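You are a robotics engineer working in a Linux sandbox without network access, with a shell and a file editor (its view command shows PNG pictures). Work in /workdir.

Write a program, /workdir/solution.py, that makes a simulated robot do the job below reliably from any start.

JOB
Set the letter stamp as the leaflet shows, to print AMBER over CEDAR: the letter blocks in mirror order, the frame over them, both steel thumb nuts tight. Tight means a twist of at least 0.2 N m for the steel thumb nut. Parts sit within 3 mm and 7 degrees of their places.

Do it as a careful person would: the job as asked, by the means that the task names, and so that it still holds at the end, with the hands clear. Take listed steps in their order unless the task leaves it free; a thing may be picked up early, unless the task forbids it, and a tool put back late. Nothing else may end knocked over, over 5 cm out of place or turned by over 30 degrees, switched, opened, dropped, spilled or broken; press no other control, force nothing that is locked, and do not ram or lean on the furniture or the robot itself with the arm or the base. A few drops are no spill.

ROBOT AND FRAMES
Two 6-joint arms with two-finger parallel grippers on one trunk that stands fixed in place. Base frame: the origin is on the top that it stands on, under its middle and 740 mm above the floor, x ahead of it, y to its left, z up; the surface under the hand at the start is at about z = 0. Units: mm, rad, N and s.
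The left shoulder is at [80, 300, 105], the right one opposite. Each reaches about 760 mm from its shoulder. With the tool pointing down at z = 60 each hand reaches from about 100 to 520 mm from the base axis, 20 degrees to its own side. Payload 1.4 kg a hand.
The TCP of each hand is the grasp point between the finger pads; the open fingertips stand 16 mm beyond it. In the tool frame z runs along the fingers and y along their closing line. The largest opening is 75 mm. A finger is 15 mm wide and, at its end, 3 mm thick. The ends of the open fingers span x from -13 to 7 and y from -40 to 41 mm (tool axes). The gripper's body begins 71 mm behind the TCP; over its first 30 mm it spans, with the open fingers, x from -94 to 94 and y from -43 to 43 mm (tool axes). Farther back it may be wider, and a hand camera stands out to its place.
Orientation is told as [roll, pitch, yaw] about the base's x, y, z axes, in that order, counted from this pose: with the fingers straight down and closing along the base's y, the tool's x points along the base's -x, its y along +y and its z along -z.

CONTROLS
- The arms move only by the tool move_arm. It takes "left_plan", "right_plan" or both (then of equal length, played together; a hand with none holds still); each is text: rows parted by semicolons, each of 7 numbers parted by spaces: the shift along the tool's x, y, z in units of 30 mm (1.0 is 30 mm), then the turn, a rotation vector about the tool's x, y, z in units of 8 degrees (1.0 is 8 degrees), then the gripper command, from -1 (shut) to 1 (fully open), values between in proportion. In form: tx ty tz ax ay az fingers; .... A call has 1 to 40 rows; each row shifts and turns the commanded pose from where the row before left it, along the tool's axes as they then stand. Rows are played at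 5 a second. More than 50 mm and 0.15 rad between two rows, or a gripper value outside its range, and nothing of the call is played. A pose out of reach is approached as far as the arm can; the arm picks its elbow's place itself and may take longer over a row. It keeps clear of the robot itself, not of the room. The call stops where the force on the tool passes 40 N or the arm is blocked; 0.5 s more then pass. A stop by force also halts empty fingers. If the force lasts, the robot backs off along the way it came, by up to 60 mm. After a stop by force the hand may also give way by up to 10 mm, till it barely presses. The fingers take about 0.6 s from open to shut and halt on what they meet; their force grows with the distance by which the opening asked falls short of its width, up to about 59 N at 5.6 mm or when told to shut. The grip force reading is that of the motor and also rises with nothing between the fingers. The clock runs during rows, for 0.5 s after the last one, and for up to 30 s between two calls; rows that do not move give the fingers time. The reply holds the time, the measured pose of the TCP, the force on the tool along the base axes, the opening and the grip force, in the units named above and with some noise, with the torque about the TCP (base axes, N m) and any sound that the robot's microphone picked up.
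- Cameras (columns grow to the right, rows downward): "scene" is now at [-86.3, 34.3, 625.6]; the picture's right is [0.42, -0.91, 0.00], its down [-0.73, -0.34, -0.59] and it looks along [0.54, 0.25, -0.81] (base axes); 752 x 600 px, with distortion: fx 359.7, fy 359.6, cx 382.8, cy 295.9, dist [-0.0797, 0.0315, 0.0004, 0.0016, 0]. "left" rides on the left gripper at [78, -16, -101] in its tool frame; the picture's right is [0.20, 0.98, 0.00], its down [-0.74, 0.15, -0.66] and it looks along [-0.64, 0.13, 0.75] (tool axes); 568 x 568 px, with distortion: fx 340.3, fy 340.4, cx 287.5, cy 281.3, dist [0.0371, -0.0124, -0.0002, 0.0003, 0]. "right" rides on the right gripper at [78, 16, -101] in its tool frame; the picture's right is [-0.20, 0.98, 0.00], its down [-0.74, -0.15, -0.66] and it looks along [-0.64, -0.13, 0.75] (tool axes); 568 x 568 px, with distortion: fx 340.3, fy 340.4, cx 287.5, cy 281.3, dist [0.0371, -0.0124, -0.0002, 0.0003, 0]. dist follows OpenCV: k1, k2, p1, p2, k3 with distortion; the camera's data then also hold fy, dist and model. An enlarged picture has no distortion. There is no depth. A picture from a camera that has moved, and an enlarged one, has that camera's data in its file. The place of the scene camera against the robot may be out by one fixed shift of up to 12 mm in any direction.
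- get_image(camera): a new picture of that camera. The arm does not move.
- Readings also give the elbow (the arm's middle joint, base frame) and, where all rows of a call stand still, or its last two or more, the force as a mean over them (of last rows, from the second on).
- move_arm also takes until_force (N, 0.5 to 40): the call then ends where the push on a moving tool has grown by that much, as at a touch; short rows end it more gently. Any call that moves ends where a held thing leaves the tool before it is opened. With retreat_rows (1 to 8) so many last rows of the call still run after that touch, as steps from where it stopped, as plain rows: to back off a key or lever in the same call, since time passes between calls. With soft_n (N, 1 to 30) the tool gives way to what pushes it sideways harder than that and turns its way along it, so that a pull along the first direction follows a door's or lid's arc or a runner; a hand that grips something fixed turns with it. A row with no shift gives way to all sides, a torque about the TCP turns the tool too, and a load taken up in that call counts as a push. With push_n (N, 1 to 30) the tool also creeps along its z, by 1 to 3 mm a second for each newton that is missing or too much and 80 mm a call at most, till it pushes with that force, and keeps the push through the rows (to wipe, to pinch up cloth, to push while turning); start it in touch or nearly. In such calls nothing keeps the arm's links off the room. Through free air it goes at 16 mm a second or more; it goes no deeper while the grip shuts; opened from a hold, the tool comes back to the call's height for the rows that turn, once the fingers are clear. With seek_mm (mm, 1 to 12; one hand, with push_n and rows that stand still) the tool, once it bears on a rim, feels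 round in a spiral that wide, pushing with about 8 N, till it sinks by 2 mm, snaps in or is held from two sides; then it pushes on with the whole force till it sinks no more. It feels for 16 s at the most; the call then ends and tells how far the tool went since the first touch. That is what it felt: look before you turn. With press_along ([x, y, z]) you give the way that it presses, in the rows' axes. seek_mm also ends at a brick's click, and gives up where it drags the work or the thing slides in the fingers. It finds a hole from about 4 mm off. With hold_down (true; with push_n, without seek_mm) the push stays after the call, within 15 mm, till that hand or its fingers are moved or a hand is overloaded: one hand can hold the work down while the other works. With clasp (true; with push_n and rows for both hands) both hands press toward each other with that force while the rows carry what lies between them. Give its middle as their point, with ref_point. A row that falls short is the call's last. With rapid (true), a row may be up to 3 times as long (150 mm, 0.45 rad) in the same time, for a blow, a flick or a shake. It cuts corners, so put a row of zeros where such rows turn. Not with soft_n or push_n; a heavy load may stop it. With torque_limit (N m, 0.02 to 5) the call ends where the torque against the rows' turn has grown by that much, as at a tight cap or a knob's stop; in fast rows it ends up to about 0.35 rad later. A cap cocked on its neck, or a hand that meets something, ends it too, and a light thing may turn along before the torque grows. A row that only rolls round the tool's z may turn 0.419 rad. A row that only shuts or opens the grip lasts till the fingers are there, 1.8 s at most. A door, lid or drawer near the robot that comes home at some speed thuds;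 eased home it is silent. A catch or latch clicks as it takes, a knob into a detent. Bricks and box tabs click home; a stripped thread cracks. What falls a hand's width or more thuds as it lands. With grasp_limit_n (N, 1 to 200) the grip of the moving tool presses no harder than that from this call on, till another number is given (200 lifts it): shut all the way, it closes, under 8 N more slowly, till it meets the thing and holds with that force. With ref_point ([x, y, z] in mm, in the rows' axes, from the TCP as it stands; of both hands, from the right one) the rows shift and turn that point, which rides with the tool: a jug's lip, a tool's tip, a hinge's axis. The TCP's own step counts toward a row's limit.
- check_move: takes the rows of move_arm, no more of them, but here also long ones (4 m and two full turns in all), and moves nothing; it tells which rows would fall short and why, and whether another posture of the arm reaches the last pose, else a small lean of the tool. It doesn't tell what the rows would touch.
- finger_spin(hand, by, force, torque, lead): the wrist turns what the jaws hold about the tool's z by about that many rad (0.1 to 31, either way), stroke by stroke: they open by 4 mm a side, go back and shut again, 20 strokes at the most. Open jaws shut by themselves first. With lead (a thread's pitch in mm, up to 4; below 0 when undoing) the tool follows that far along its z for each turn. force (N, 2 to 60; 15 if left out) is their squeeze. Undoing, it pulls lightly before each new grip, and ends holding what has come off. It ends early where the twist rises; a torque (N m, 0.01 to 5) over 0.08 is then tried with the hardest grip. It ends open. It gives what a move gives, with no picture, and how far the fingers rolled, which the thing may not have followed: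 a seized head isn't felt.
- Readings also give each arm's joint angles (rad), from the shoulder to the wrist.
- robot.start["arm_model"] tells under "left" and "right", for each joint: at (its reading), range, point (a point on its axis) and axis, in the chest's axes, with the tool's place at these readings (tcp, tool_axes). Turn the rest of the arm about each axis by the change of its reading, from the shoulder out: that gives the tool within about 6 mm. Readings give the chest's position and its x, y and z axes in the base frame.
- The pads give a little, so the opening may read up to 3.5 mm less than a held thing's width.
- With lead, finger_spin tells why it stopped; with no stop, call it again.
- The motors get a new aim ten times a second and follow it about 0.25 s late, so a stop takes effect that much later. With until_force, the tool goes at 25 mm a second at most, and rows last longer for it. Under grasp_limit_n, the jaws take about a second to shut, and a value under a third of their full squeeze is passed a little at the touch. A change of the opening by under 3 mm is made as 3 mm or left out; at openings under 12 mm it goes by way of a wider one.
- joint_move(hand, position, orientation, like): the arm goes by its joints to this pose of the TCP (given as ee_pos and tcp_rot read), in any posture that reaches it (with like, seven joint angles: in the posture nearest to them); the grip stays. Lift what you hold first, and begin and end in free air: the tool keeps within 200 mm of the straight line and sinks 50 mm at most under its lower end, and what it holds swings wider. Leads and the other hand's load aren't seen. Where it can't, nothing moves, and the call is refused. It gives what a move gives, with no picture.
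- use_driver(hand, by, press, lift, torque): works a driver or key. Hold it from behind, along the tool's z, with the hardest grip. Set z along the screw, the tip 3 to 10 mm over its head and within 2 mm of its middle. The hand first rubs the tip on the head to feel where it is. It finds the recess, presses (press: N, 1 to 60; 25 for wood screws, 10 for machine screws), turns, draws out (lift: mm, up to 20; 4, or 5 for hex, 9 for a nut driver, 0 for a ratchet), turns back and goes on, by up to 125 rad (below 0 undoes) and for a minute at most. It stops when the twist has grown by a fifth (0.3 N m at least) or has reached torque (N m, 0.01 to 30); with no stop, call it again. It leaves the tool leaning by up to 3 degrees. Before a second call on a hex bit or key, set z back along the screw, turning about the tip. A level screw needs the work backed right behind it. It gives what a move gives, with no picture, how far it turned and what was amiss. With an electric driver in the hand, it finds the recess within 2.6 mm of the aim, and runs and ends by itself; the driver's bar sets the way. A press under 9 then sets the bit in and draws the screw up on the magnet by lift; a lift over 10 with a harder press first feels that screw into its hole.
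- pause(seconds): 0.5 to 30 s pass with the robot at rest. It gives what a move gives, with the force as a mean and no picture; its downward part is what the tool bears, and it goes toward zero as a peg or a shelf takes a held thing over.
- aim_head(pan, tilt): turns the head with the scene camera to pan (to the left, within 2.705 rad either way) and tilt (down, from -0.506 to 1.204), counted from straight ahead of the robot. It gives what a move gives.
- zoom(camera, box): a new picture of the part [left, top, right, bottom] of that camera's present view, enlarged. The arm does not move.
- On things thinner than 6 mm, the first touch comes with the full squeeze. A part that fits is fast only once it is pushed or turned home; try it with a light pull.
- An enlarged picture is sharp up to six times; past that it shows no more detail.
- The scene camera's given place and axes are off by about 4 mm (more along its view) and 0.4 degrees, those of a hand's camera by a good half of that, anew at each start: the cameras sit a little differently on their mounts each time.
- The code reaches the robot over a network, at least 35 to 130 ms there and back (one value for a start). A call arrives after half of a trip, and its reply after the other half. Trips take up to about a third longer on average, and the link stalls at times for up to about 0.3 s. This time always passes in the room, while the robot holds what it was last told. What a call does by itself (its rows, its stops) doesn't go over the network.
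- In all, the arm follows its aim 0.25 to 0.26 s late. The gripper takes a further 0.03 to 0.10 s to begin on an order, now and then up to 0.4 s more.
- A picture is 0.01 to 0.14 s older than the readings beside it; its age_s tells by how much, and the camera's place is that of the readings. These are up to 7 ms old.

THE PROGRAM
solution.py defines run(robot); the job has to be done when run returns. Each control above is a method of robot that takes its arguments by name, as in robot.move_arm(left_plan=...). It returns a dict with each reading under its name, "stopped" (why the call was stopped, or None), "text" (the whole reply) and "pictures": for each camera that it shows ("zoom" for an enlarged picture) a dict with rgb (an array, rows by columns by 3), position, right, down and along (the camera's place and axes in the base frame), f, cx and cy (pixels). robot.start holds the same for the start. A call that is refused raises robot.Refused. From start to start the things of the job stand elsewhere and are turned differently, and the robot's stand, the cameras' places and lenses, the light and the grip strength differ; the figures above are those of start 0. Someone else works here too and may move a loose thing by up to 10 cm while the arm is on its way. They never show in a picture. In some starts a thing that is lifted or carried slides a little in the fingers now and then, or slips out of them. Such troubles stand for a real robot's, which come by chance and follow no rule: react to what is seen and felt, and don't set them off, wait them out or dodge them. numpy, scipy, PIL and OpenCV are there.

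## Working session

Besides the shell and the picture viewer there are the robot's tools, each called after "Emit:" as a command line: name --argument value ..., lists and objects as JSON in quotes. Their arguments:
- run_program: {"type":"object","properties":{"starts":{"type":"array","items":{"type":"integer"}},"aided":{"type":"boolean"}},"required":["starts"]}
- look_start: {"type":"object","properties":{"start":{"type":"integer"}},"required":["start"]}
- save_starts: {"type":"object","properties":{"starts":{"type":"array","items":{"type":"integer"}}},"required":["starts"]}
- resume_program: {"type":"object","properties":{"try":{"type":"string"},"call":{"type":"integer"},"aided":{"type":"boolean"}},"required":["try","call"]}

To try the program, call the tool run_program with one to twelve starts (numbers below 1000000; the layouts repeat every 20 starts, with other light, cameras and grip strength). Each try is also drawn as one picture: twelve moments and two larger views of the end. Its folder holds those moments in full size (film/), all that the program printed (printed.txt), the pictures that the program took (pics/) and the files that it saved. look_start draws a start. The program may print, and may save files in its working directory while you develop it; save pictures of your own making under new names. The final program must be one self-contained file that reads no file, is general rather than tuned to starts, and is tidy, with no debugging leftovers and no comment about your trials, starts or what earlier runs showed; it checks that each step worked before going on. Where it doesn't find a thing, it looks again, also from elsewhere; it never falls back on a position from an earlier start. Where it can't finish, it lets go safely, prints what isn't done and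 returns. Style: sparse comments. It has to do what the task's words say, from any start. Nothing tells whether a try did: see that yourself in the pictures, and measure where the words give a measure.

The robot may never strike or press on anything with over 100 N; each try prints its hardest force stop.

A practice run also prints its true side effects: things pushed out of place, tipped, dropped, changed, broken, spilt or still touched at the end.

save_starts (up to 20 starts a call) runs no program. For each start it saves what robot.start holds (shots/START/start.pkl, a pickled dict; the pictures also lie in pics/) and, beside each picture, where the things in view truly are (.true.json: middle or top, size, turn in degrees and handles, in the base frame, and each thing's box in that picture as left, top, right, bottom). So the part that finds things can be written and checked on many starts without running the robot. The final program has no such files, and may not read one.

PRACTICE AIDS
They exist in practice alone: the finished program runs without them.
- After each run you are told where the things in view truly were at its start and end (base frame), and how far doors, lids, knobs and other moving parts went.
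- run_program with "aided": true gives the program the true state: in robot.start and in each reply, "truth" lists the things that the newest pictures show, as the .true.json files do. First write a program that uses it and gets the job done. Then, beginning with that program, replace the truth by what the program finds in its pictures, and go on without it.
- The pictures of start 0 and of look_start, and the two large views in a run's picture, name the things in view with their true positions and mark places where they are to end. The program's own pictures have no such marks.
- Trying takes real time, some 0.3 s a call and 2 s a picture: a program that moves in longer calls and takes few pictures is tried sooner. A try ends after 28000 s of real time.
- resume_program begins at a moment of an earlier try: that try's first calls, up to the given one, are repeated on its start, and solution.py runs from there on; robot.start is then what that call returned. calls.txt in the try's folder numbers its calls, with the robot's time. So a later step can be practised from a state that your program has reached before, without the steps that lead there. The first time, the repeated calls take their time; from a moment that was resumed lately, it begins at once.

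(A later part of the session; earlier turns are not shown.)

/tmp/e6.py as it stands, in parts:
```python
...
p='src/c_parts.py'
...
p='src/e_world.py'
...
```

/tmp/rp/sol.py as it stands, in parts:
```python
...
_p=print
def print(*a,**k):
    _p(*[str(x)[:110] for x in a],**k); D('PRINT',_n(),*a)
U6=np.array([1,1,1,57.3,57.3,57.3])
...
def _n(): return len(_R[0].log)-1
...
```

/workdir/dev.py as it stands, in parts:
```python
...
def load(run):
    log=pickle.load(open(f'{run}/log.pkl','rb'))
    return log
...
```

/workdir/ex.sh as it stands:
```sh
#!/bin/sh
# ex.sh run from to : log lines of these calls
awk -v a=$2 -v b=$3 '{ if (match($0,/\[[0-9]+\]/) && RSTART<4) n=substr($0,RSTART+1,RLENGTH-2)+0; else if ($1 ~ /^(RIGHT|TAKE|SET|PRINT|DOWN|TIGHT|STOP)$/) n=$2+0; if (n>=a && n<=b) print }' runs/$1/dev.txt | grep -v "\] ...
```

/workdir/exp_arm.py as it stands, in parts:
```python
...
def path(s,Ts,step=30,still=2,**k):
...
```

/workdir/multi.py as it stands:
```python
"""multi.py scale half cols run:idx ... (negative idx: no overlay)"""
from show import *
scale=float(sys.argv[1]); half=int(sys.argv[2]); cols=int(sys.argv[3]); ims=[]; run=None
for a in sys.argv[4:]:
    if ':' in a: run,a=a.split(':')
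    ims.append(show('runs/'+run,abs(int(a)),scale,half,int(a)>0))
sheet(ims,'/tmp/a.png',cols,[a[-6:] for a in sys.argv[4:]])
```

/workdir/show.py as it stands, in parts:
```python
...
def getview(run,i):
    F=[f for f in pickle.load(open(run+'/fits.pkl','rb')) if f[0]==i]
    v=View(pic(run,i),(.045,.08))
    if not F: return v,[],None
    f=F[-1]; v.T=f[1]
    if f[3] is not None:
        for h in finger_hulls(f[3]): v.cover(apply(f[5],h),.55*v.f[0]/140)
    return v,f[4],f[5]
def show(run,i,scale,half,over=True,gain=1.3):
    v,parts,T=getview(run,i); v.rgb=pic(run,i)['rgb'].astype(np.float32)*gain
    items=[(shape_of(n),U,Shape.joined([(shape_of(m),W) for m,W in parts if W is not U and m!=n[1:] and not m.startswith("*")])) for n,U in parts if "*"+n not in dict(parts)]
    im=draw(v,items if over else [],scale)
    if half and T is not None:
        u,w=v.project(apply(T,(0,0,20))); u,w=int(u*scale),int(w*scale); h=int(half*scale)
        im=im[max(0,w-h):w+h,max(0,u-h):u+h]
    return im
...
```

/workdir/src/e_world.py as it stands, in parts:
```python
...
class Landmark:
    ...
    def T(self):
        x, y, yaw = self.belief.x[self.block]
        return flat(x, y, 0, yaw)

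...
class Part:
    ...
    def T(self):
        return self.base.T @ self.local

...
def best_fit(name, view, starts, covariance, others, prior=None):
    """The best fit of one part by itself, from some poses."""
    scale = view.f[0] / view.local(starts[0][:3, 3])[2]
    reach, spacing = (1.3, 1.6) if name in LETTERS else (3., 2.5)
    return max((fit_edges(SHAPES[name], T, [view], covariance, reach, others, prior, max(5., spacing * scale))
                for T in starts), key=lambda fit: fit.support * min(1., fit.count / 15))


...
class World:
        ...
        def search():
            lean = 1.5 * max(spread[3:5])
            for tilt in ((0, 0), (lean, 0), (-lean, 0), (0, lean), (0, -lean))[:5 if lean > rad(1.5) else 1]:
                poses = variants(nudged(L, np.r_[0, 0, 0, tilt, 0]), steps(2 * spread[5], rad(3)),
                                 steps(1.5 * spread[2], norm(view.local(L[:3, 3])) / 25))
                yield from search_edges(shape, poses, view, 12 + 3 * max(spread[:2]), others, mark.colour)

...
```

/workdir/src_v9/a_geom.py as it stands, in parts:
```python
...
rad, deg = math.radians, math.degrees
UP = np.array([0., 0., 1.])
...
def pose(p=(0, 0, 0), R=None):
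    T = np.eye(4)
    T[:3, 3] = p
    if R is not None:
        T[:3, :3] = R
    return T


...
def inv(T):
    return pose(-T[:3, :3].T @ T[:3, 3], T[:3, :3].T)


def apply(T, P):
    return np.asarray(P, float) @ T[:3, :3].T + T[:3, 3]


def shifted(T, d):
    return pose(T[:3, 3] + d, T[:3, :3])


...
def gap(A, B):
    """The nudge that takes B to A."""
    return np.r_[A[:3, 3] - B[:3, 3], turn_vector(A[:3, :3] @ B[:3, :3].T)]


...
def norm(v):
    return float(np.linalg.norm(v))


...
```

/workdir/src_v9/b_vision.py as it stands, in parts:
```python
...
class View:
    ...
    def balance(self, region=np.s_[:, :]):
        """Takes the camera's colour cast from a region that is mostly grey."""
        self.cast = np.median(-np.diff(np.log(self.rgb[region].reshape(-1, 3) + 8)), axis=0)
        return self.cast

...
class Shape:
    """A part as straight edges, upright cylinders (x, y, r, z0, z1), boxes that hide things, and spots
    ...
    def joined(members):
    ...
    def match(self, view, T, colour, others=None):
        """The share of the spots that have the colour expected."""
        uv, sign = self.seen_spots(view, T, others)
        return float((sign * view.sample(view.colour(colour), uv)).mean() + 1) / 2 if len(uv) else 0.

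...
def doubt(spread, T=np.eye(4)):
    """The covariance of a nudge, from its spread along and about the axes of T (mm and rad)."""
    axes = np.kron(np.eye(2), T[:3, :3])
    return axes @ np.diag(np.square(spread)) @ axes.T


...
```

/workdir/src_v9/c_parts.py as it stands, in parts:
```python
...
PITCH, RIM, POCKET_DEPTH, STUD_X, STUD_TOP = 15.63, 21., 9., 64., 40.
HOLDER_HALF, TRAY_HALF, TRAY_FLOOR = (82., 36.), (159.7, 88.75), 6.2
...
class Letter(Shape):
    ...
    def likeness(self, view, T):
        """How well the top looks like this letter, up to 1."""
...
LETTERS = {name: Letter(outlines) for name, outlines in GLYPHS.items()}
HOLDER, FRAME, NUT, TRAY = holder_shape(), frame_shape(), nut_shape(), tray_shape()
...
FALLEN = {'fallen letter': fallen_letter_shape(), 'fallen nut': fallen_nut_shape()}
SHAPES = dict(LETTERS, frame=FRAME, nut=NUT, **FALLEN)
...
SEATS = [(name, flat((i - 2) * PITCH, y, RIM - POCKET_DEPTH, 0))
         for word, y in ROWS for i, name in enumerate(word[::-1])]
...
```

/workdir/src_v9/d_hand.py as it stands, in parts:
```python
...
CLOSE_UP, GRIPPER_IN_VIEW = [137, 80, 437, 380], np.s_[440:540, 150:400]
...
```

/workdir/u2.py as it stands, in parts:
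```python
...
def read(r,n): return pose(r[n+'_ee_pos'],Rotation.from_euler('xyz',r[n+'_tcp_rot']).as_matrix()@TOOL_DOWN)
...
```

View /tmp/a.png

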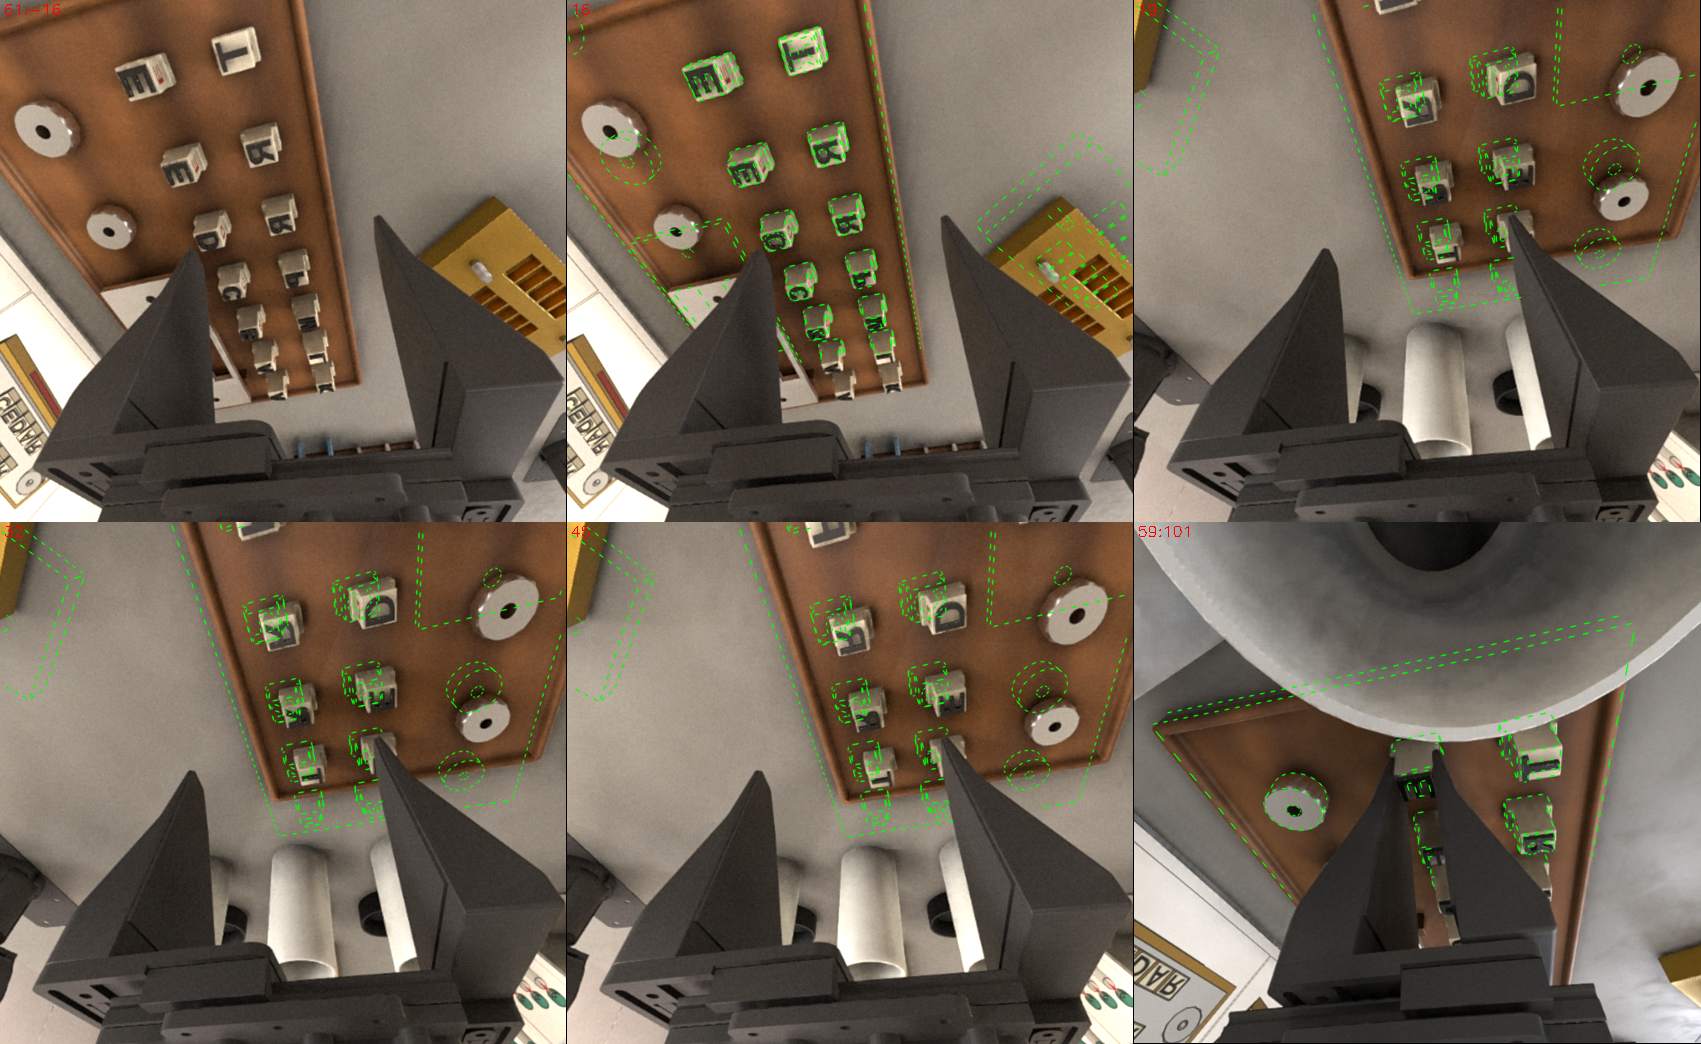

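```bash
cd /workdir && cat replay.py; cat bench.py | head -40; sed -n 80,260p src/c_parts.py | grep -n "TRAY\b" -A12 | head -60
```

```text
"""replay.py RUN [extra.py]: runs the present sources on the logged replies of a run"""
import sys,glob,os
import dev
class Fake:
    class Refused(Exception): pass
    def __init__(s,run):
        s.run=run; s.log=dev.load(run); s.i=0; s.start=dict(s.log[0][2])
    def __getattr__(s,n):
        def f(**k):
            s.i+=1
            if s.i>=len(s.log) or s.log[s.i][0]!=n: raise SystemExit('replay ends at %d: %s'%(s.i,n))
            r=dict(s.log[s.i][2])
            if r.get('pictures'): r['pictures']={list(r['pictures'])[0]:dev.pic(s.run,s.i)}
            return r
        return f
if __name__=='__main__':
    run=os.path.abspath('runs/'+sys.argv[1])
    src=''.join(open(f).read() for f in sorted(glob.glob('src/*.py'))+['devlog.py']+sys.argv[2:])
    os.makedirs('/tmp/rp',exist_ok=True); os.chdir('/tmp/rp'); open('sol.py','w').write(src)
    g={'__name__':'sol'}; exec(compile(src,'sol.py','exec'),g); g['run'](Fake(run))
"""offline worlds from logged fits"""
exec(open('show.py').read().split("if __name__")[0])
import time
from replay import Fake
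_src=open('devlog.py').read(); exec(_src[_src.index('ARM_MODEL='):_src.index('class Logged')])
def world_at(run,i):
    f=Fake('runs/'+run); f.start=dict({'arm_model':ARM_MODEL},**f.start)
    w=World(f); v,parts,T=getview('runs/'+run,i); d=dict(parts)
    w.tray.put(d['tray'],.1); w.holder.put(d['holder'],.1); w.leaflet=w.tray.T@pose((0,100,0))
    for n,U in parts:
        if n in SHAPES and n not in FALLEN: w.parts.append(Part(n,U,w.nearest(U[:3,3])))
    return w,v
def distinct_(found,d=9):
    best=[]
    for r in sorted(found,key=lambda r:-r[0]):
        if all(norm(r[1][:3,3]-b[1][:3,3])>d for b in best): best.append(r)
    return best
169:HOLDER, FRAME, NUT, TRAY = holder_shape(), frame_shape(), nut_shape(), tray_shape()
170-RAIL_BARS = Shape(boxes=[((x - 5, -35, 0), (x + 5, 31, RAILS)) for x in (-55, 55)])
171-STUDS = Shape(boxes=[((x - 4, -4, 0), (x + 4, 4, STUD_TOP)) for x in (-STUD_X, STUD_X)])
172-TABLE = Shape(boxes=[((-999, -999, -99), (999, 999, 0))])
173-FALLEN = {'fallen letter': fallen_letter_shape(), 'fallen nut': fallen_nut_shape()}
174-SHAPES = dict(LETTERS, frame=FRAME, nut=NUT, **FALLEN)
175-ATTITUDES = {'fallen letter': attitudes(rad(25), np.radians(range(0, 180, 30))), 'fallen nut': attitudes(rad(20), (0,))}
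176-RESTING = {'fallen letter': lying(((0, 0, 0), 180), ((180, 0, 0), 180), ((0, 90, 0), 360), ((99, 0, 0), 360)),
177-           'fallen nut': lying(((0, 0, 0), 1), ((180, 0, 0), 1), ((0, 90, 0), 360))}
178-SEATS = [(name, flat((i - 2) * PITCH, y, RIM - POCKET_DEPTH, 0))
179-         for word, y in ROWS for i, name in enumerate(word[::-1])]
180-SEATS += [('frame', flat(0, 0, RIM + .4, 0))] + [('nut', flat(x, 0, NUT_SEAT, 0)) for x in (-STUD_X, STUD_X)]
```

```bash
cd /workdir && cat > /tmp/x20.py <<'EOF'

_se=search_edges
def search_edges(shape,poses,view,span,others=None,colour=None,*a,**k):
    r=_se(shape,poses,view,span,others,colour,*a,**k)
    if colour in('wood','brass'): _p('  search',_n(),len(poses),round(span))
    return r
_fe=fit_edges
_L=[None]
def fit_edges(shape,T,views,cov,reach,others=None,prior=None,spacing=12):
    f=_fe(shape,T,views,cov,reach,others,prior,spacing)
    if prior is not None and len(shape.edges)>150 and _n() in (16,) and reach==4.5: _p('   ',gap(T,prior)*U6,'->',gap(f.T,prior)*U6,round(f.support,2),f.count,round(shape.match(views[0],f.T,'wood',others),2), np.sqrt(np.diag(cov))*U6 if 0 else '')
    return f
EOF
./py replay.py 048_start61 /tmp/x20.py 2>&1 | head -40 | sed 's/  */ /g'
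```

```text
 search 8 5 56
 search 9 5 48
 search 13 35 72
 search 16 35 73
 [ 8.47 29.67 2.99 7.65 -3. 3.75] -> [ 8.98 23.6 2.8 3.15 -3.38 0.95] 0.78 413 0.9 
 [10.51 28.52 2.87 7.5 -3.16 0.49] -> [ 9.02 23.59 2.8 3.16 -3.42 0.93] 0.78 413 0.9 
 [11.03 34.21 -3.71 8.53 -3.54 3.68] -> [ 8.72 29.93 -5.27 2.1 -0.31 1.73] 0.57 437 0.82 
 [ 7.69 22.11 7.86 6. -2.47 0.47] -> [ 7.68 22.09 4.19 2.32 -3.49 0.79] 0.78 413 0.89 
 search 16 35 73
 [ 6.95 -27.57 15.26 -2.42 -0.22 0.25] -> [ 10.58 -21.2 4.19 1.49 -2.34 0.53] 0.79 428 0.82 
 [ 8.41 -22.91 9. -0.82 -0.83 0.6 ] -> [ 10.39 -21.1 3.49 1.26 -1.51 0.59] 0.77 425 0.84 
 [ 7.95 -28.19 15.32 -2.57 -0.81 -2.82] -> [ 10.58 -21.19 4.21 1.46 -2.36 0.53] 0.79 431 0.82 
 [ 9.85 -18.83 2.23 0.51 -1.36 0.88] -> [ 10.37 -21.04 3.3 1.32 -1.48 0.61] 0.77 424 0.84 
 search 16 35 73
 [ 9.41 26.43 0.82 1.73 -2.86 0.35] -> [ 8.01 22.66 3.63 2.31 -3.65 0.67] 0.75 413 0.9 
 [10.6 31.7 -5.83 2.68 -3.53 3.49] -> [ 8.7 26.92 -1.85 0.72 -0.13 1.58] 0.59 441 0.86 
 [ 7.49 20.98 6.91 0.51 -2.38 0.31] -> [ 7.7 22.09 4.17 2.3 -3.49 0.78] 0.78 413 0.89 
 [11.32 31.46 -5.74 2.73 -3.3 0.41] -> [11.05 29.03 -3.08 3.11 -3. -0.17] 0.61 407 0.82 
 search 16 35 73
 [ 7.34 27.73 1.04 6.99 2.62 3.92] -> [ 8.98 23.56 2.79 3.13 -3.36 0.96] 0.78 413 0.9 
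 [ 9.19 32.95 -5.39 8.04 2.17 4. ] -> [ 8.91 27.85 -3.48 3.89 -0.76 1.81] 0.63 411 0.86 
 [ 3.64 28.51 11.43 7.39 3.17 4.44] -> [ 8.06 25.16 5.32 5.45 -1.45 1.34] 0.68 393 0.87 
 [ 6.7 20.7 6.4 5.59 3.05 0.65] -> [ 7.47 21.65 2.61 1.83 -0.53 0.74] 0.73 411 0.92 
 search 16 35 73
 [ 9.01 28.35 2.16 7.47 -8.24 3.33] -> [ 8.97 23.57 2.83 3.15 -3.41 0.94] 0.78 413 0.9 
 [12.52 33.79 -3.47 8.61 -9.02 3.19] -> [11.44 28.64 -2.69 2.64 -1.89 0.58] 0.6 411 0.83 
 [ 9.62 27.58 1.79 7.23 -8.14 0.23] -> [ 9.02 23.57 2.81 3.15 -3.43 0.92] 0.78 413 0.9 
 [ 7.69 22.06 7.82 5.99 -7.68 0.25] -> [ 7.68 22.11 4.17 2.32 -3.49 0.79] 0.78 413 0.89 
 search 19 1 19
Looking again: the tray is not where it was
 search 27 3 32
 search 28 3 30
 search 32 1 20
Looking again: the tray is not where it was
 search 40 3 30
 search 41 3 29
 search 45 1 21
Looking again: the tray is not where it was
 search 53 3 30
 search 54 3 29
```

```bash
cd /workdir && grep -n "def tray_shape" -A22 src/c_parts.py; sed -n 80,100p src/c_parts.py; nproc; cat > /tmp/al.py <<'EOF'
exec(open('/workdir/show.py').read().split("if __name__")[0])
import re,glob,os
from multiprocessing import Pool
def one(job):
    run,i=job
    try: v,parts,T=getview(run,i)
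    except Exception as e: return None
    v.cast=v.balance(GRIPPER_IN_VIEW)
    d=dict(parts); L=d['tray']
    mem=[(n,inv(L)@U) for n,U in parts if n in SHAPES and n not in FALLEN and max(abs(apply(inv(L),U[:3,3])[:2])-TRAY_HALF)<0 and U[2,3]<30]
    shape=Shape.joined([(TRAY,np.eye(4))]+[(SHAPES[n],U) for n,U in mem])
    others=Shape.joined([(HOLDER,d['holder'])])
    out=[]
    for x in (0,-42,42):
        U=L@pose((x,0,0)); S=doubt((8,8,8,.04,.04,.04))
        f=fit_edges(shape,U,[v],S,4.5,others,U)
        for _ in range(3):
            a=fit_edges(shape,f.T,[v],S,6,others,U)
            if a.support<f.support+.01: break
            f=a
        lk=[]
        for n,W in mem:
            if n in LETTERS:
                W=f.T@W
                if SHAPES[n].likeness(v,W)!=0:
                    g=best_fit(n,v,[W],doubt((1,1,.02,1e-4,1e-4,.02)),None)
                    lk.append((SHAPES[n].likeness(v,W),SHAPES[n].likeness(v,g.T)))
        lk=np.mean(lk,0) if lk else (0,0)
        out.append((f.support,shape.match(v,f.T,'wood',others),*lk,f.count))
    return run,i,np.array(out)
jobs=[]
for run in sorted(glob.glob('runs/04[0-8]_*')+glob.glob('runs/03[5-9]_*')):
    if not os.path.exists(run+'/dev.txt'): continue
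    for m in re.finditer(r'\[(\d+)\] sight (left|right) tray \(array.*, ([\d.]+), (\d+)\) ([\d.]+)\n',open(run+'/dev.txt').read()):
        if float(m[5])>1.0: jobs.append((run,int(m[1])))
print(len(jobs))
with Pool(4) as p: R=[r for r in p.map(one,jobs) if r]
pickle.dump(R,open('/tmp/al.pkl','wb'))
EOF
time ./py /tmp/al.py
```

```text
221:def tray_shape():
222-    x, y = TRAY_HALF
223-    spots = grid(np.linspace(-140, 140, 8), (-70, -33, 14, 70), TRAY_FLOOR, 1)
224-    for out, z, sign in ((-2.5, 11, 1), (2.5, 0, -1), (8, 0, -1)):
225-        spots += grid(np.linspace(-150, 150, 9), (-y - out, y + out), z, sign)
226-        spots += grid((-x - out, x + out), np.linspace(-80, 80, 9), z, sign)
227-    boxes = [((-x, -y, 1.4), (5 - x, y, 11)), ((x - 5, -y, 1.4), (x, y, 11)), ((-x, -y, 1.4), (x, 5 - y, 11)),
228-             ((-x, y - 5, 1.4), (x, y, 11)), ((-x, -y, 1.4), (x, y, TRAY_FLOOR))]
229-    return Shape(rectangle(0, 0, x, y, 11) + rectangle(0, 0, x, y, 1.4), boxes, spots=spots)
230-
231-
232-def finger_shape(opening):
233-    """The outlines of the open fingers as their own camera sees them."""
234-    back = np.array([(7.3, 2.2, TIP - 1), (7.9, 6.8, -14), (8.85, 16.6, -40)])
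235-    pad = np.array([(7, 0, TIP), (-5.7, 0, TIP), (-34.2, 0, -25)])
236-    lines = [(line + (0, opening / 2, 0)) * (1, s, 1) for line in (back, pad) for s in (-1, 1)]
237-    return Shape([edge for line in lines for edge in zip(line, line[1:])])
238-
239-
240-def finger_hulls(opening):
241-    sections = [[(x, y + opening / 2, z) for x in xs for y in (0, thick)] for xs, thick, z in
242-                (((-5.7, 7.3), 2.5, TIP), ((-26.5, 7.9), 6.8, -14), ((-56, 11), 25, -55))]
243-    hulls = [np.array(a + b) * (1, s, 1) for a, b in zip(sections, sections[1:]) for s in (-1, 1)]
            return 0.
        grey = view.sample(view.grey, uv)
        light = np.clip(grey - np.percentile(grey, 20), 0, .45)
        return float(-standard(light) @ standard(self.inked(P, apply(inv(T), view.T[:3, 3])) * 1.))

    def front(self, view, T, others):
        """From -1 to 1: how plainly the red name of the letter shows on its back or, as it should, on its front."""
        P = np.array([(x, y, z) for x in np.linspace(-4, 4, 9) for y in (-7.5, 7.5) for z in np.linspace(12, 21, 7)])
        P = P[self.rough.visible(P, view, T, others)]
        red = view.sample(view.colour('red'), view.project(apply(T, P))) > 0
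        return float(np.clip(-np.sign(P[red, 1]).sum() / 6, -1, 1))


def standard(values):
    values = values - values.mean()
    return values / (norm(values) + 1e-6)


def letter_guesses(view, middle, half, scale=1.5):
    """Where letters may stand round a point at the level of their tops, each with its likeliest names and poses."""
    plan, n = view.plan(middle, half + 12, scale), int(12 * scale)
2
32
real	0m14.085s
user	0m26.318s
sys	0m0.986s
```

```bash
cd /workdir && cat > /tmp/al2.py <<'EOF'
import pickle,numpy as np
np.set_printoptions(precision=2,suppress=True,linewidth=170)
for run,i,a in pickle.load(open('/tmp/al.pkl','rb')):
    k=1+np.argmax(a[1:,0]+a[1:,1])
    print(run[5:],i,a[0],a[k])
EOF
./py /tmp/al2.py
```

```text
036_start20 15 [  0.85   0.95   0.81   0.82 240.  ] [  0.55   0.66   0.07   0.09 218.  ]
037_start20 13 [  0.82   0.93   0.77   0.78 479.  ] [  0.75   0.86   0.49   0.5  502.  ]
037_start33 13 [  0.93   0.98   0.84   0.87 463.  ] [  0.8    0.75   0.49   0.51 373.  ]
037_start36 13 [  0.76   0.98   0.75   0.79 314.  ] [  0.7    0.78   0.55   0.54 203.  ]
038_start22 14 [  0.87   0.91   0.75   0.86 375.  ] [  0.76   0.67   0.45   0.42 274.  ]
038_start22 81 [  0.89   0.97   0.81   0.86 468.  ] [  0.67   0.72   0.44   0.45 407.  ]
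038_start35 286 [  0.85   0.95   0.59   0.69 186.  ] [  0.44   0.61  -0.06  -0.05 140.  ]
040_start43 16 [  0.93   0.97   0.79   0.8  266.  ] [  0.76   0.79   0.54   0.53 193.  ]
040_start44 16 [  0.88   0.94   0.78   0.81 304.  ] [  0.73   0.74   0.57   0.56 225.  ]
040_start45 16 [  0.85   0.93   0.59   0.73 444.  ] [  0.74   0.82   0.36   0.52 425.  ]
040_start46 13 [  0.86   0.93   0.73   0.74 503.  ] [  0.72   0.79   0.42   0.43 531.  ]
040_start48 13 [  0.9    0.92   0.82   0.81 397.  ] [  0.77   0.84   0.59   0.58 422.  ]
041_start20 13 [  0.83   0.9    0.77   0.77 479.  ] [  0.74   0.86   0.5    0.51 502.  ]
041_start28 89 [  0.85   0.99   0.78   0.78 362.  ] [  0.66   0.88   0.25   0.26 400.  ]
041_start36 13 [  0.8    0.96   0.74   0.75 470.  ] [  0.68   0.86   0.39   0.4  496.  ]
045_start20 15 [  0.9    0.99   0.81   0.83 293.  ] [  0.71   0.84   0.5    0.51 275.  ]
045_start20 20 [  0.93   0.98   0.73   0.8  215.  ] [  0.63   0.69   0.1    0.1  162.  ]
046_start20 15 [  0.89   0.99   0.82   0.83 288.  ] [  0.71   0.84   0.5    0.51 272.  ]
047_start51 13 [  0.79   0.94   0.69   0.73 438.  ] [  0.69   0.81   0.53   0.53 427.  ]
047_start52 158 [  0.81   0.84   0.8    0.79 247.  ] [  0.39   0.61   0.26   0.26 290.  ]
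047_start53 133 [  0.93   0.99   0.86   0.87 432.  ] [  0.69   0.67   0.41   0.43 333.  ]
047_start54 13 [  0.89   0.96   0.8    0.8  472.  ] [  0.74   0.83   0.53   0.53 519.  ]
047_start54 395 [  0.75   0.74   0.36   0.37 129.  ] [  0.44   0.63  -0.12  -0.12 109.  ]
048_start57 16 [  0.92   0.94   0.8    0.82 394.  ] [  0.73   0.87   0.57   0.58 311.  ]
048_start58 13 [  0.95   0.99   0.88   0.88 422.  ] [  0.76   0.71   0.46   0.47 338.  ]
048_start58 83 [  0.89   0.99   0.78   0.78 375.  ] [  0.63   0.7    0.2    0.22 337.  ]
048_start59 17 [  0.88   0.84   0.78   0.81 377.  ] [  0.69   0.85   0.35   0.36 445.  ]
048_start60 13 [  0.89   0.95   0.76   0.76 497.  ] [  0.78   0.82   0.48   0.48 514.  ]
048_start61 16 [  0.8    0.82   0.49   0.52 430.  ] [  0.77   0.89   0.64   0.77 413.  ]
048_start72 162 [  0.78   0.99   0.58   0.75 264.  ] [  0.46   0.55   0.08   0.09 197.  ]
048_start73 13 [  0.92   0.87   0.85   0.86 284.  ] [  0.78   0.8    0.49   0.54 201.  ]
048_start75 118 [  0.9    0.99   0.74   0.84 433.  ] [  0.69   0.7    0.46   0.46 367.  ]
```

```bash
cd /workdir && ./ex.sh 048_start59 275 346 120 | grep -v sight | head -50; echo; ./ex.sh 048_start73 410 493 120 | grep "settled\|try\|TAKE\|standing\|DOWN"
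```

```text
TAKE 275 R left lean 21
 [277] find R [0.42 0.49 0.01 0. 0. 0.65] 0.8
 [277] settled [0.87 -0.91 -4.38 0.07 0.26 0.26]
 [279] grip 14.3 True
 [281] in_hand R standing [-0.08 -0.01 -0.57 -0.06 0.06 -0.3 ] 0.92 70
 [285] in_hand R [0.18 0.01 -0.08 0.04 0.31 -0.04] 0.9 66
 [287] in_hand R [0.21 -0.02 -0.11 0.05 0.4 -0.08] 0.89 55
 [289] in_hand R [0.26 -0.03 -0.12 0.06 0.51 -0.1 ] 0.92 55
 [291] in_hand R [0.34 0.01 -0.21 0.1 0.58 -0.12] 0.91 54
 [293] in_hand R [0.38 0.03 -0.27 0.12 0.6 -0.13] 0.92 49
 [293] settled [-0.14 -0.84 0.76 -0.2 0.22 -0.11]
 try 294 [-0.1, -0.7, 8.1]
 [295] in_hand R [0.39 0.06 -0.29 0.14 0.6 -0.13] 0.93 38
 [297] in_hand R [0.38 0.1 -0.32 0.15 0.57 -0.12] 0.93 37
 [299] in_hand R [0.43 0.1 -0.33 0.18 0.65 -0.11] 0.9 49
 [301] in_hand R [0.4 0.03 -0.3 0.17 0.6 -0.12] 0.91 56
 [303] in_hand R [0.44 0.03 -0.32 0.18 0.67 -0.11] 0.89 50
 [305] in_hand R [0.43 -0.01 -0.31 0.19 0.67 -0.13] 0.89 53
 [305] settled [-0.71 -0.46 -0.47 -0.08 0.05 -0.13]
 try 306 [0.3, 0.3, 12.9]
 [307] in_hand R [0.43 0.05 -0.35 0.22 0.65 -0.13] 0.91 37
 [309] in_hand R [0.43 0.08 -0.36 0.23 0.64 -0.12] 0.92 37
 [311] in_hand R [0.47 0.07 -0.36 0.23 0.71 -0.1 ] 0.9 51
 [313] in_hand R [0.49 0.01 -0.35 0.23 0.79 -0.11] 0.88 53
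 [313] settled [-0.21 -0.16 -0.41 -0.21 0.02 -0.31]
 try 314 [-0.4, 0.3, 14.7]
 [315] in_hand R [0.48 -0.02 -0.35 0.23 0.79 -0.13] 0.93 38
 [317] in_hand R [0.47 -0.03 -0.36 0.24 0.82 -0.15] 0.94 37
 [319] in_hand R [0.52 -0. -0.4 0.26 0.88 -0.15] 0.93 50
 [321] in_hand R [0.52 -0.02 -0.39 0.26 0.9 -0.16] 0.94 52
 [323] in_hand R [0.55 -0.05 -0.42 0.24 0.95 -0.17] 0.93 52
 [323] settled [-0.2 -0.14 -0.33 0.09 -0.01 0.12]
 try 324 [0.3, -0.1, 14.2]
 [325] in_hand R [0.55 -0.08 -0.41 0.24 0.96 -0.18] 0.93 37
 [327] in_hand R [0.55 -0.07 -0.42 0.24 0.97 -0.18] 0.97 37
 [329] in_hand R [0.58 -0.08 -0.42 0.24 1.03 -0.2 ] 0.92 53
 [331] in_hand R [0.64 -0.07 -0.47 0.24 1.1 -0.22] 0.94 51
 [331] settled [0.31 -0.15 0.29 0.04 -0.17 -0.01]
 try 332 [0.8, 1.5, 11.7]
 [333] in_hand R [0.62 -0.1 -0.46 0.24 1.07 -0.25] 0.96 38
 [335] in_hand R [0.6 -0.12 -0.45 0.25 1.05 -0.27] 0.96 38
 [337] in_hand R [0.64 -0.09 -0.5 0.24 1.07 -0.27] 0.89 52
 [339] in_hand R [0.69 -0.08 -0.51 0.22 1.17 -0.27] 0.92 49
 [341] in_hand R [0.66 -0.08 -0.51 0.21 1.09 -0.28] 0.94 55
 [343] in_hand R [0.68 -0.07 -0.52 0.22 1.15 -0.3 ] 0.92 52
 [343] settled [-0.1 -0.05 -0.48 0.09 -0.35 -0.06]
 try 344 [1.7, 0.3, 20.5]
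 [345] in_hand R [0.71 -0.08 -0.54 0.22 1.13 -0.32] 0.91 50
DOWN 346 R slid 1.1

TAKE 411 R right lean 0
 [416] settled [-0.72 -0.5 -2.14 -0.42 0.03 0.35]
 [420] in_hand R standing [-0.36 -0.23 -0.1 -0.07 0.07 0.12] 0.9 56
 [438] settled [0.8 0.02 -0.32 -0.26 0.2 -0.14]
 try 439 [-0.2, 1.3, 7.9]
 [446] settled [0.14 0.56 1.22 -0.07 -0.28 -0.07]
 try 447 [-1.0, -1.4, 4.0]
 [456] settled [0.02 -0.15 -1.47 0.28 0.01 0.04]
 try 457 [0.3, 2.9, 12.7]
 [468] settled [0.5 -0.56 -0.7 0.04 -0.09 -0.04]
 try 469 [0.1, 3.1, 17.5]
 [478] settled [-0.41 -0.18 0.57 -0.05 0.02 0.12]
 try 479 [-0.2, 4.4, 14.6]
 [490] settled [0.18 -0.01 0.49 0.25 -0.23 0.04]
 try 491 [0.3, 2.7, 16.1]
DOWN 493 R slid 2.0
```

```bash
cd /workdir && ./py multi.py 1.25 150 4 048_start59:293 295 315 333 048_start73:438 440 458 480 2>&1 | tail -3
```

```text
(no output)
```

View /tmp/a.png

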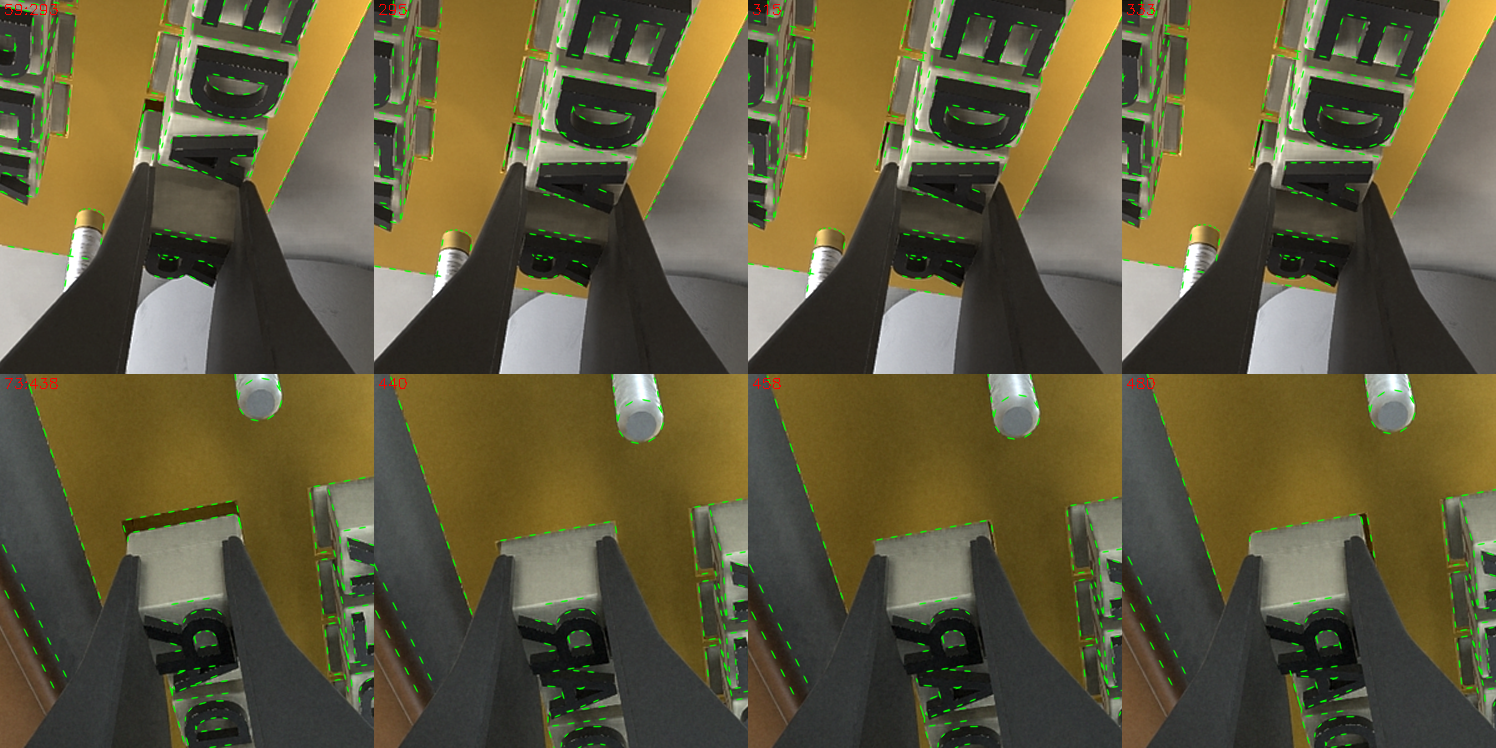

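```bash
cd /workdir && cat > /tmp/ins.py <<'EOF'
exec(open('/workdir/show.py').read().split("if __name__")[0])
import re
np.set_printoptions(precision=1,suppress=True,linewidth=170)
def tries(run):
    txt=open(run+'/dev.txt').read(); F={f[0]:f for f in pickle.load(open(run+'/fits.pkl','rb'))}
    out=[]
    for m in re.finditer(r'   try (\d+) \[(.*)\]',txt):
        n=int(m[1])
        if n-1 not in F or n+1 not in F: continue
        name=re.search(r'\[%d\] in_hand (\w+)'%(n-1),txt)
        if not name or name[1] not in LETTERS: continue
        row=[]
        for k in (n-1,n+1):
            f=F[k]; H=dict(f[4])['holder']; T=f[5]
            P=min((U for a,U in f[4] if a==name[1]),key=lambda U:norm(U[:3,3]-T[:3,3]))
            loc=inv(H)@P
            seat=min((S for a,S in SEATS if a==name[1]),key=lambda S:norm((S-loc)[:2,3]))
            d=gap(loc,shifted(seat,POCKET_DEPTH*UP))*(1,1,1,57.3,57.3,57.3)
            row.append(d)
        tool=inv(H)@T; sx=np.sign(tool[0,0]); 
        out.append((n,name[1],row[0],row[1],sx,deg(math.asin(tool[2,0])),(inv(T)@P)[0,3],float(m[2].split(',')[2])))
    return out
if __name__=='__main__':
  for run in sys.argv[1:]:
    print(run)
    for n,name,a,b,sx,lean,x,f in tries('runs/'+run): print(n,name,a[:3],b,'tx',sx,'lean %.0f'%lean,f,'OK' if b[2]<-1.5 else '')
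EOF
./py /tmp/ins.py 048_start73 048_start59 048_start75
```

```text
048_start73
39 R [0.1 0.1 2.7] [-1.1  0.1  0.   0.1 -0.4 -0. ] tx -1.0 lean 14 13.6 
49 R [-0.1  0.6  3.6] [-0.5  0.3 -5.7 -0.   0.  -0.3] tx -1.0 lean 15 1.5 OK
74 E [-0.4 -0.   1.7] [-0.5  0.1 -0.  -0.3 -0.7  0.2] tx -1.0 lean 14 13.0 
82 E [-0.2 -0.1  4.2] [-0.5  0.   0.1 -0.  -0.5  0.1] tx -1.0 lean 14 15.5 
92 E [-1.3  0.5  2.4] [-3.1  0.8  0.9  0.2  0.1 -0.1] tx -1.0 lean 15 14.5 
96 E [ 0.6 -0.3  3.1] [ 0.2 -0.  -4.2  0.1  0.2  0.2] tx -1.0 lean 15 1.4 OK
143 B [-0.2  0.3  0.7] [ 0.7 -0.3 -4.6 -0.  -0.   0.1] tx -1.0 lean -2 0.8 OK
178 M [ 0.4 -0.2  5.1] [ 0.2  0.  -6.8  0.  -0.4 -0.2] tx -1.0 lean -7 0.8 OK
226 A [ 0.4 -1.2  3.2] [ 0.3 -1.6 -0.3 -0.4  0.4 -0. ] tx 1.0 lean -9 20.2 
236 A [-0.6  0.3  2.4] [ 0.1  0.2 -6.2 -0.   0.   0. ] tx 1.0 lean -9 0.0 OK
278 C [0.6 0.6 2.7] [-0.1  0.1 -5.7  0.1  0.6  0.2] tx 1.0 lean 6 -0.1 OK
309 E [ 0.4 -0.6  1.5] [-0.2 -0.1 -5.8  0.1  0.1  0.1] tx -1.0 lean -7 1.0 OK
348 D [-0.   0.4  2.4] [-0.3  0.4 -7.  -0.3 -0.1  0.2] tx -1.0 lean -1 0.8 OK
386 A [0.4 0.1 6.2] [ 0.1  0.  -7.5  0.1 -0.1 -0.3] tx 1.0 lean -0 0.4 OK
439 R [0.  0.7 3.3] [-0.2  0.3 -3.4 -0.3 -0.3  0.2] tx -1.0 lean -1 7.9 OK
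447 R [-0.5  0.2  1.8] [-0.3 -0.1 -3.1  0.4  0.   0.1] tx -1.0 lean -0 4.0 OK
457 R [-0.9  0.   4.5] [-0.4 -0.  -3.   0.   0.2 -0. ] tx -1.0 lean 0 12.7 OK
469 R [1.4 0.6 3.7] [ 2.1  0.2  0.4 -0.1 -0.4  0. ] tx -1.0 lean -0 17.5 
479 R [-1.5 -0.4  2.4] [-0.6 -0.4 -0.3 -0.1 -0.5 -0.1] tx -1.0 lean -0 14.6 
491 R [1.6 0.3 2.5] [ 2.2 -0.   0.6  0.1 -0.   0. ] tx -1.0 lean 0 16.1 
522 R [ 0.1 -0.3  4.1] [-0.2  0.1 -6.2  0.3  0.1 -0.1] tx -1.0 lean -0 0.1 OK
048_start59
37 A [-0.1  0.1  2.6] [ 0.1  0.3 -5.1 -0.1  0.  -0.1] tx -1.0 lean 6 1.1 OK
58 M [-0.6  0.2  3.8] [ 0.3  0.2 -6.1 -0.3  0.5 -0. ] tx -1.0 lean -7 0.3 OK
79 B [-0.5  0.1  2.5] [ 0.2 -0.6 -1.5 -0.1  0.   0. ] tx -1.0 lean -1 15.6 
89 B [0.1 0.3 3.3] [ 0.7 -0.1 -6.4 -0.2  0.1  0.1] tx -1.0 lean -1 0.9 OK
131 E [-0.1 -0.1  3.3] [ 0.2 -0.1 -5.1 -0.1  0.2 -0. ] tx 1.0 lean -0 0.6 OK
155 R [-0.1  0.6  4.5] [-0.3  0.2 -5.3  0.2  0.5  0.2] tx -1.0 lean -0 4.2 OK
176 C [ 0.3 -0.1  4.7] [ 0.2  0.3 -5.9 -0.3  0.2  0.1] tx -1.0 lean -1 0.1 OK
202 E [-0.6  0.   3.3] [-0.2 -0.1 -5.4  0.1  0.4  0.2] tx 1.0 lean 14 0.4 OK
232 D [ 0.2 -0.7  3.5] [ 0.3  0.3 -5.1 -0.  -0.1  0.2] tx -1.0 lean -1 1.8 OK
253 A [ 0.2 -0.   4.5] [-0.2  0.2 -5.  -0.1  0.2 -0.1] tx -1.0 lean 7 5.3 OK
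294 R [0.7 0.7 2.2] [ 0.2 -0.2 -3.6 -0.1 -0.1  0. ] tx 1.0 lean -22 8.1 OK
306 R [0.9 0.1 3.5] [ 0.2 -0.2 -3.8  0.1  0.1  0.1] tx 1.0 lean -22 12.9 OK
314 R [1.2 0.1 3.4] [ 0.4 -0.1 -3.4  0.3  0.   0.2] tx 1.0 lean -22 14.7 OK
324 R [-0.6  0.   3.3] [ 0.4  0.3 -3.6  0.  -0.   0.2] tx 1.0 lean -22 14.2 OK
332 R [1.3 0.3 2.7] [ 0.3 -0.  -2.9  0.3  0.4  0.2] tx 1.0 lean -23 11.7 OK
344 R [-1.6  0.1  3.5] [-2.  -0.1  0.8 -0.3  1.   0.4] tx 1.0 lean -23 20.5 
371 R [-0.3 -0.6  4.1] [ 0.7 -0.  -5.7  0.1  0.   0.2] tx 1.0 lean -21 1.4 OK
048_start75
47 A [0.5 0.1 3.7] [-0.7 -0.2 -7.4 -0.1  0.1 -0.1] tx 1.0 lean -1 1.4 OK
86 M [ 0.  -0.6  2.8] [-0.1 -0.  -5.8 -0.  -0.   0.1] tx 1.0 lean -1 0.6 OK
111 B [-0.6  0.   2.7] [-0.3 -0.2 -5.7  0.1  0.2 -0. ] tx 1.0 lean 14 -0.6 OK
149 E [0.4 0.2 3.7] [-0.1  0.2 -6.8 -0.1 -0.3  0. ] tx -1.0 lean -8 0.9 OK
185 R [ 0.7 -0.6  3.2] [-0.1 -0.1 -1.9 -0.3 -0.7  0. ] tx -1.0 lean -1 14.4 OK
191 R [-0.4  0.2  2.6] [-0.2  0.1 -1.6  0.1 -0.2  0.1] tx -1.0 lean -0 13.1 OK
201 R [-1.   0.5  1.8] [-1.  -0.1 -1.6 -0.1 -0.5  0. ] tx -1.0 lean -1 14.1 OK
211 R [0.5 0.4 3.4] [ 1.1 -0.1 -5.9  0.1  0.2  0.1] tx -1.0 lean -0 0.4 OK
252 C [-0.1 -0.1  3.3] [-0.6 -0.2 -5.7  0.1  0.3 -0.2] tx 1.0 lean -7 1.3 OK
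293 E [-0.5  0.3  4.2] [ 0.   0.  -5.8  0.2  0.3  0. ] tx -1.0 lean 6 1.1 OK
330 D [-0.2 -0.2  3.9] [-0.4  0.2 -6.4 -0.   0.1 -0. ] tx -1.0 lean -8 -0.1 OK
373 A [ 0.3 -0.7  3. ] [-0.2 -0.1 -6.8  0.  -0.2 -0.1] tx 1.0 lean 1 1.1 OK
412 R [-0.1 -0.2  3.6] [-0.2 -1.1 -0.4  0.2  0.4 -0.2] tx 1.0 lean -1 16.8 
416 R [-0.1  0.6  2.3] [-0.2  0.5 -7.   0.1  0.3 -0. ] tx 1.0 lean -1 0.8 OK
```

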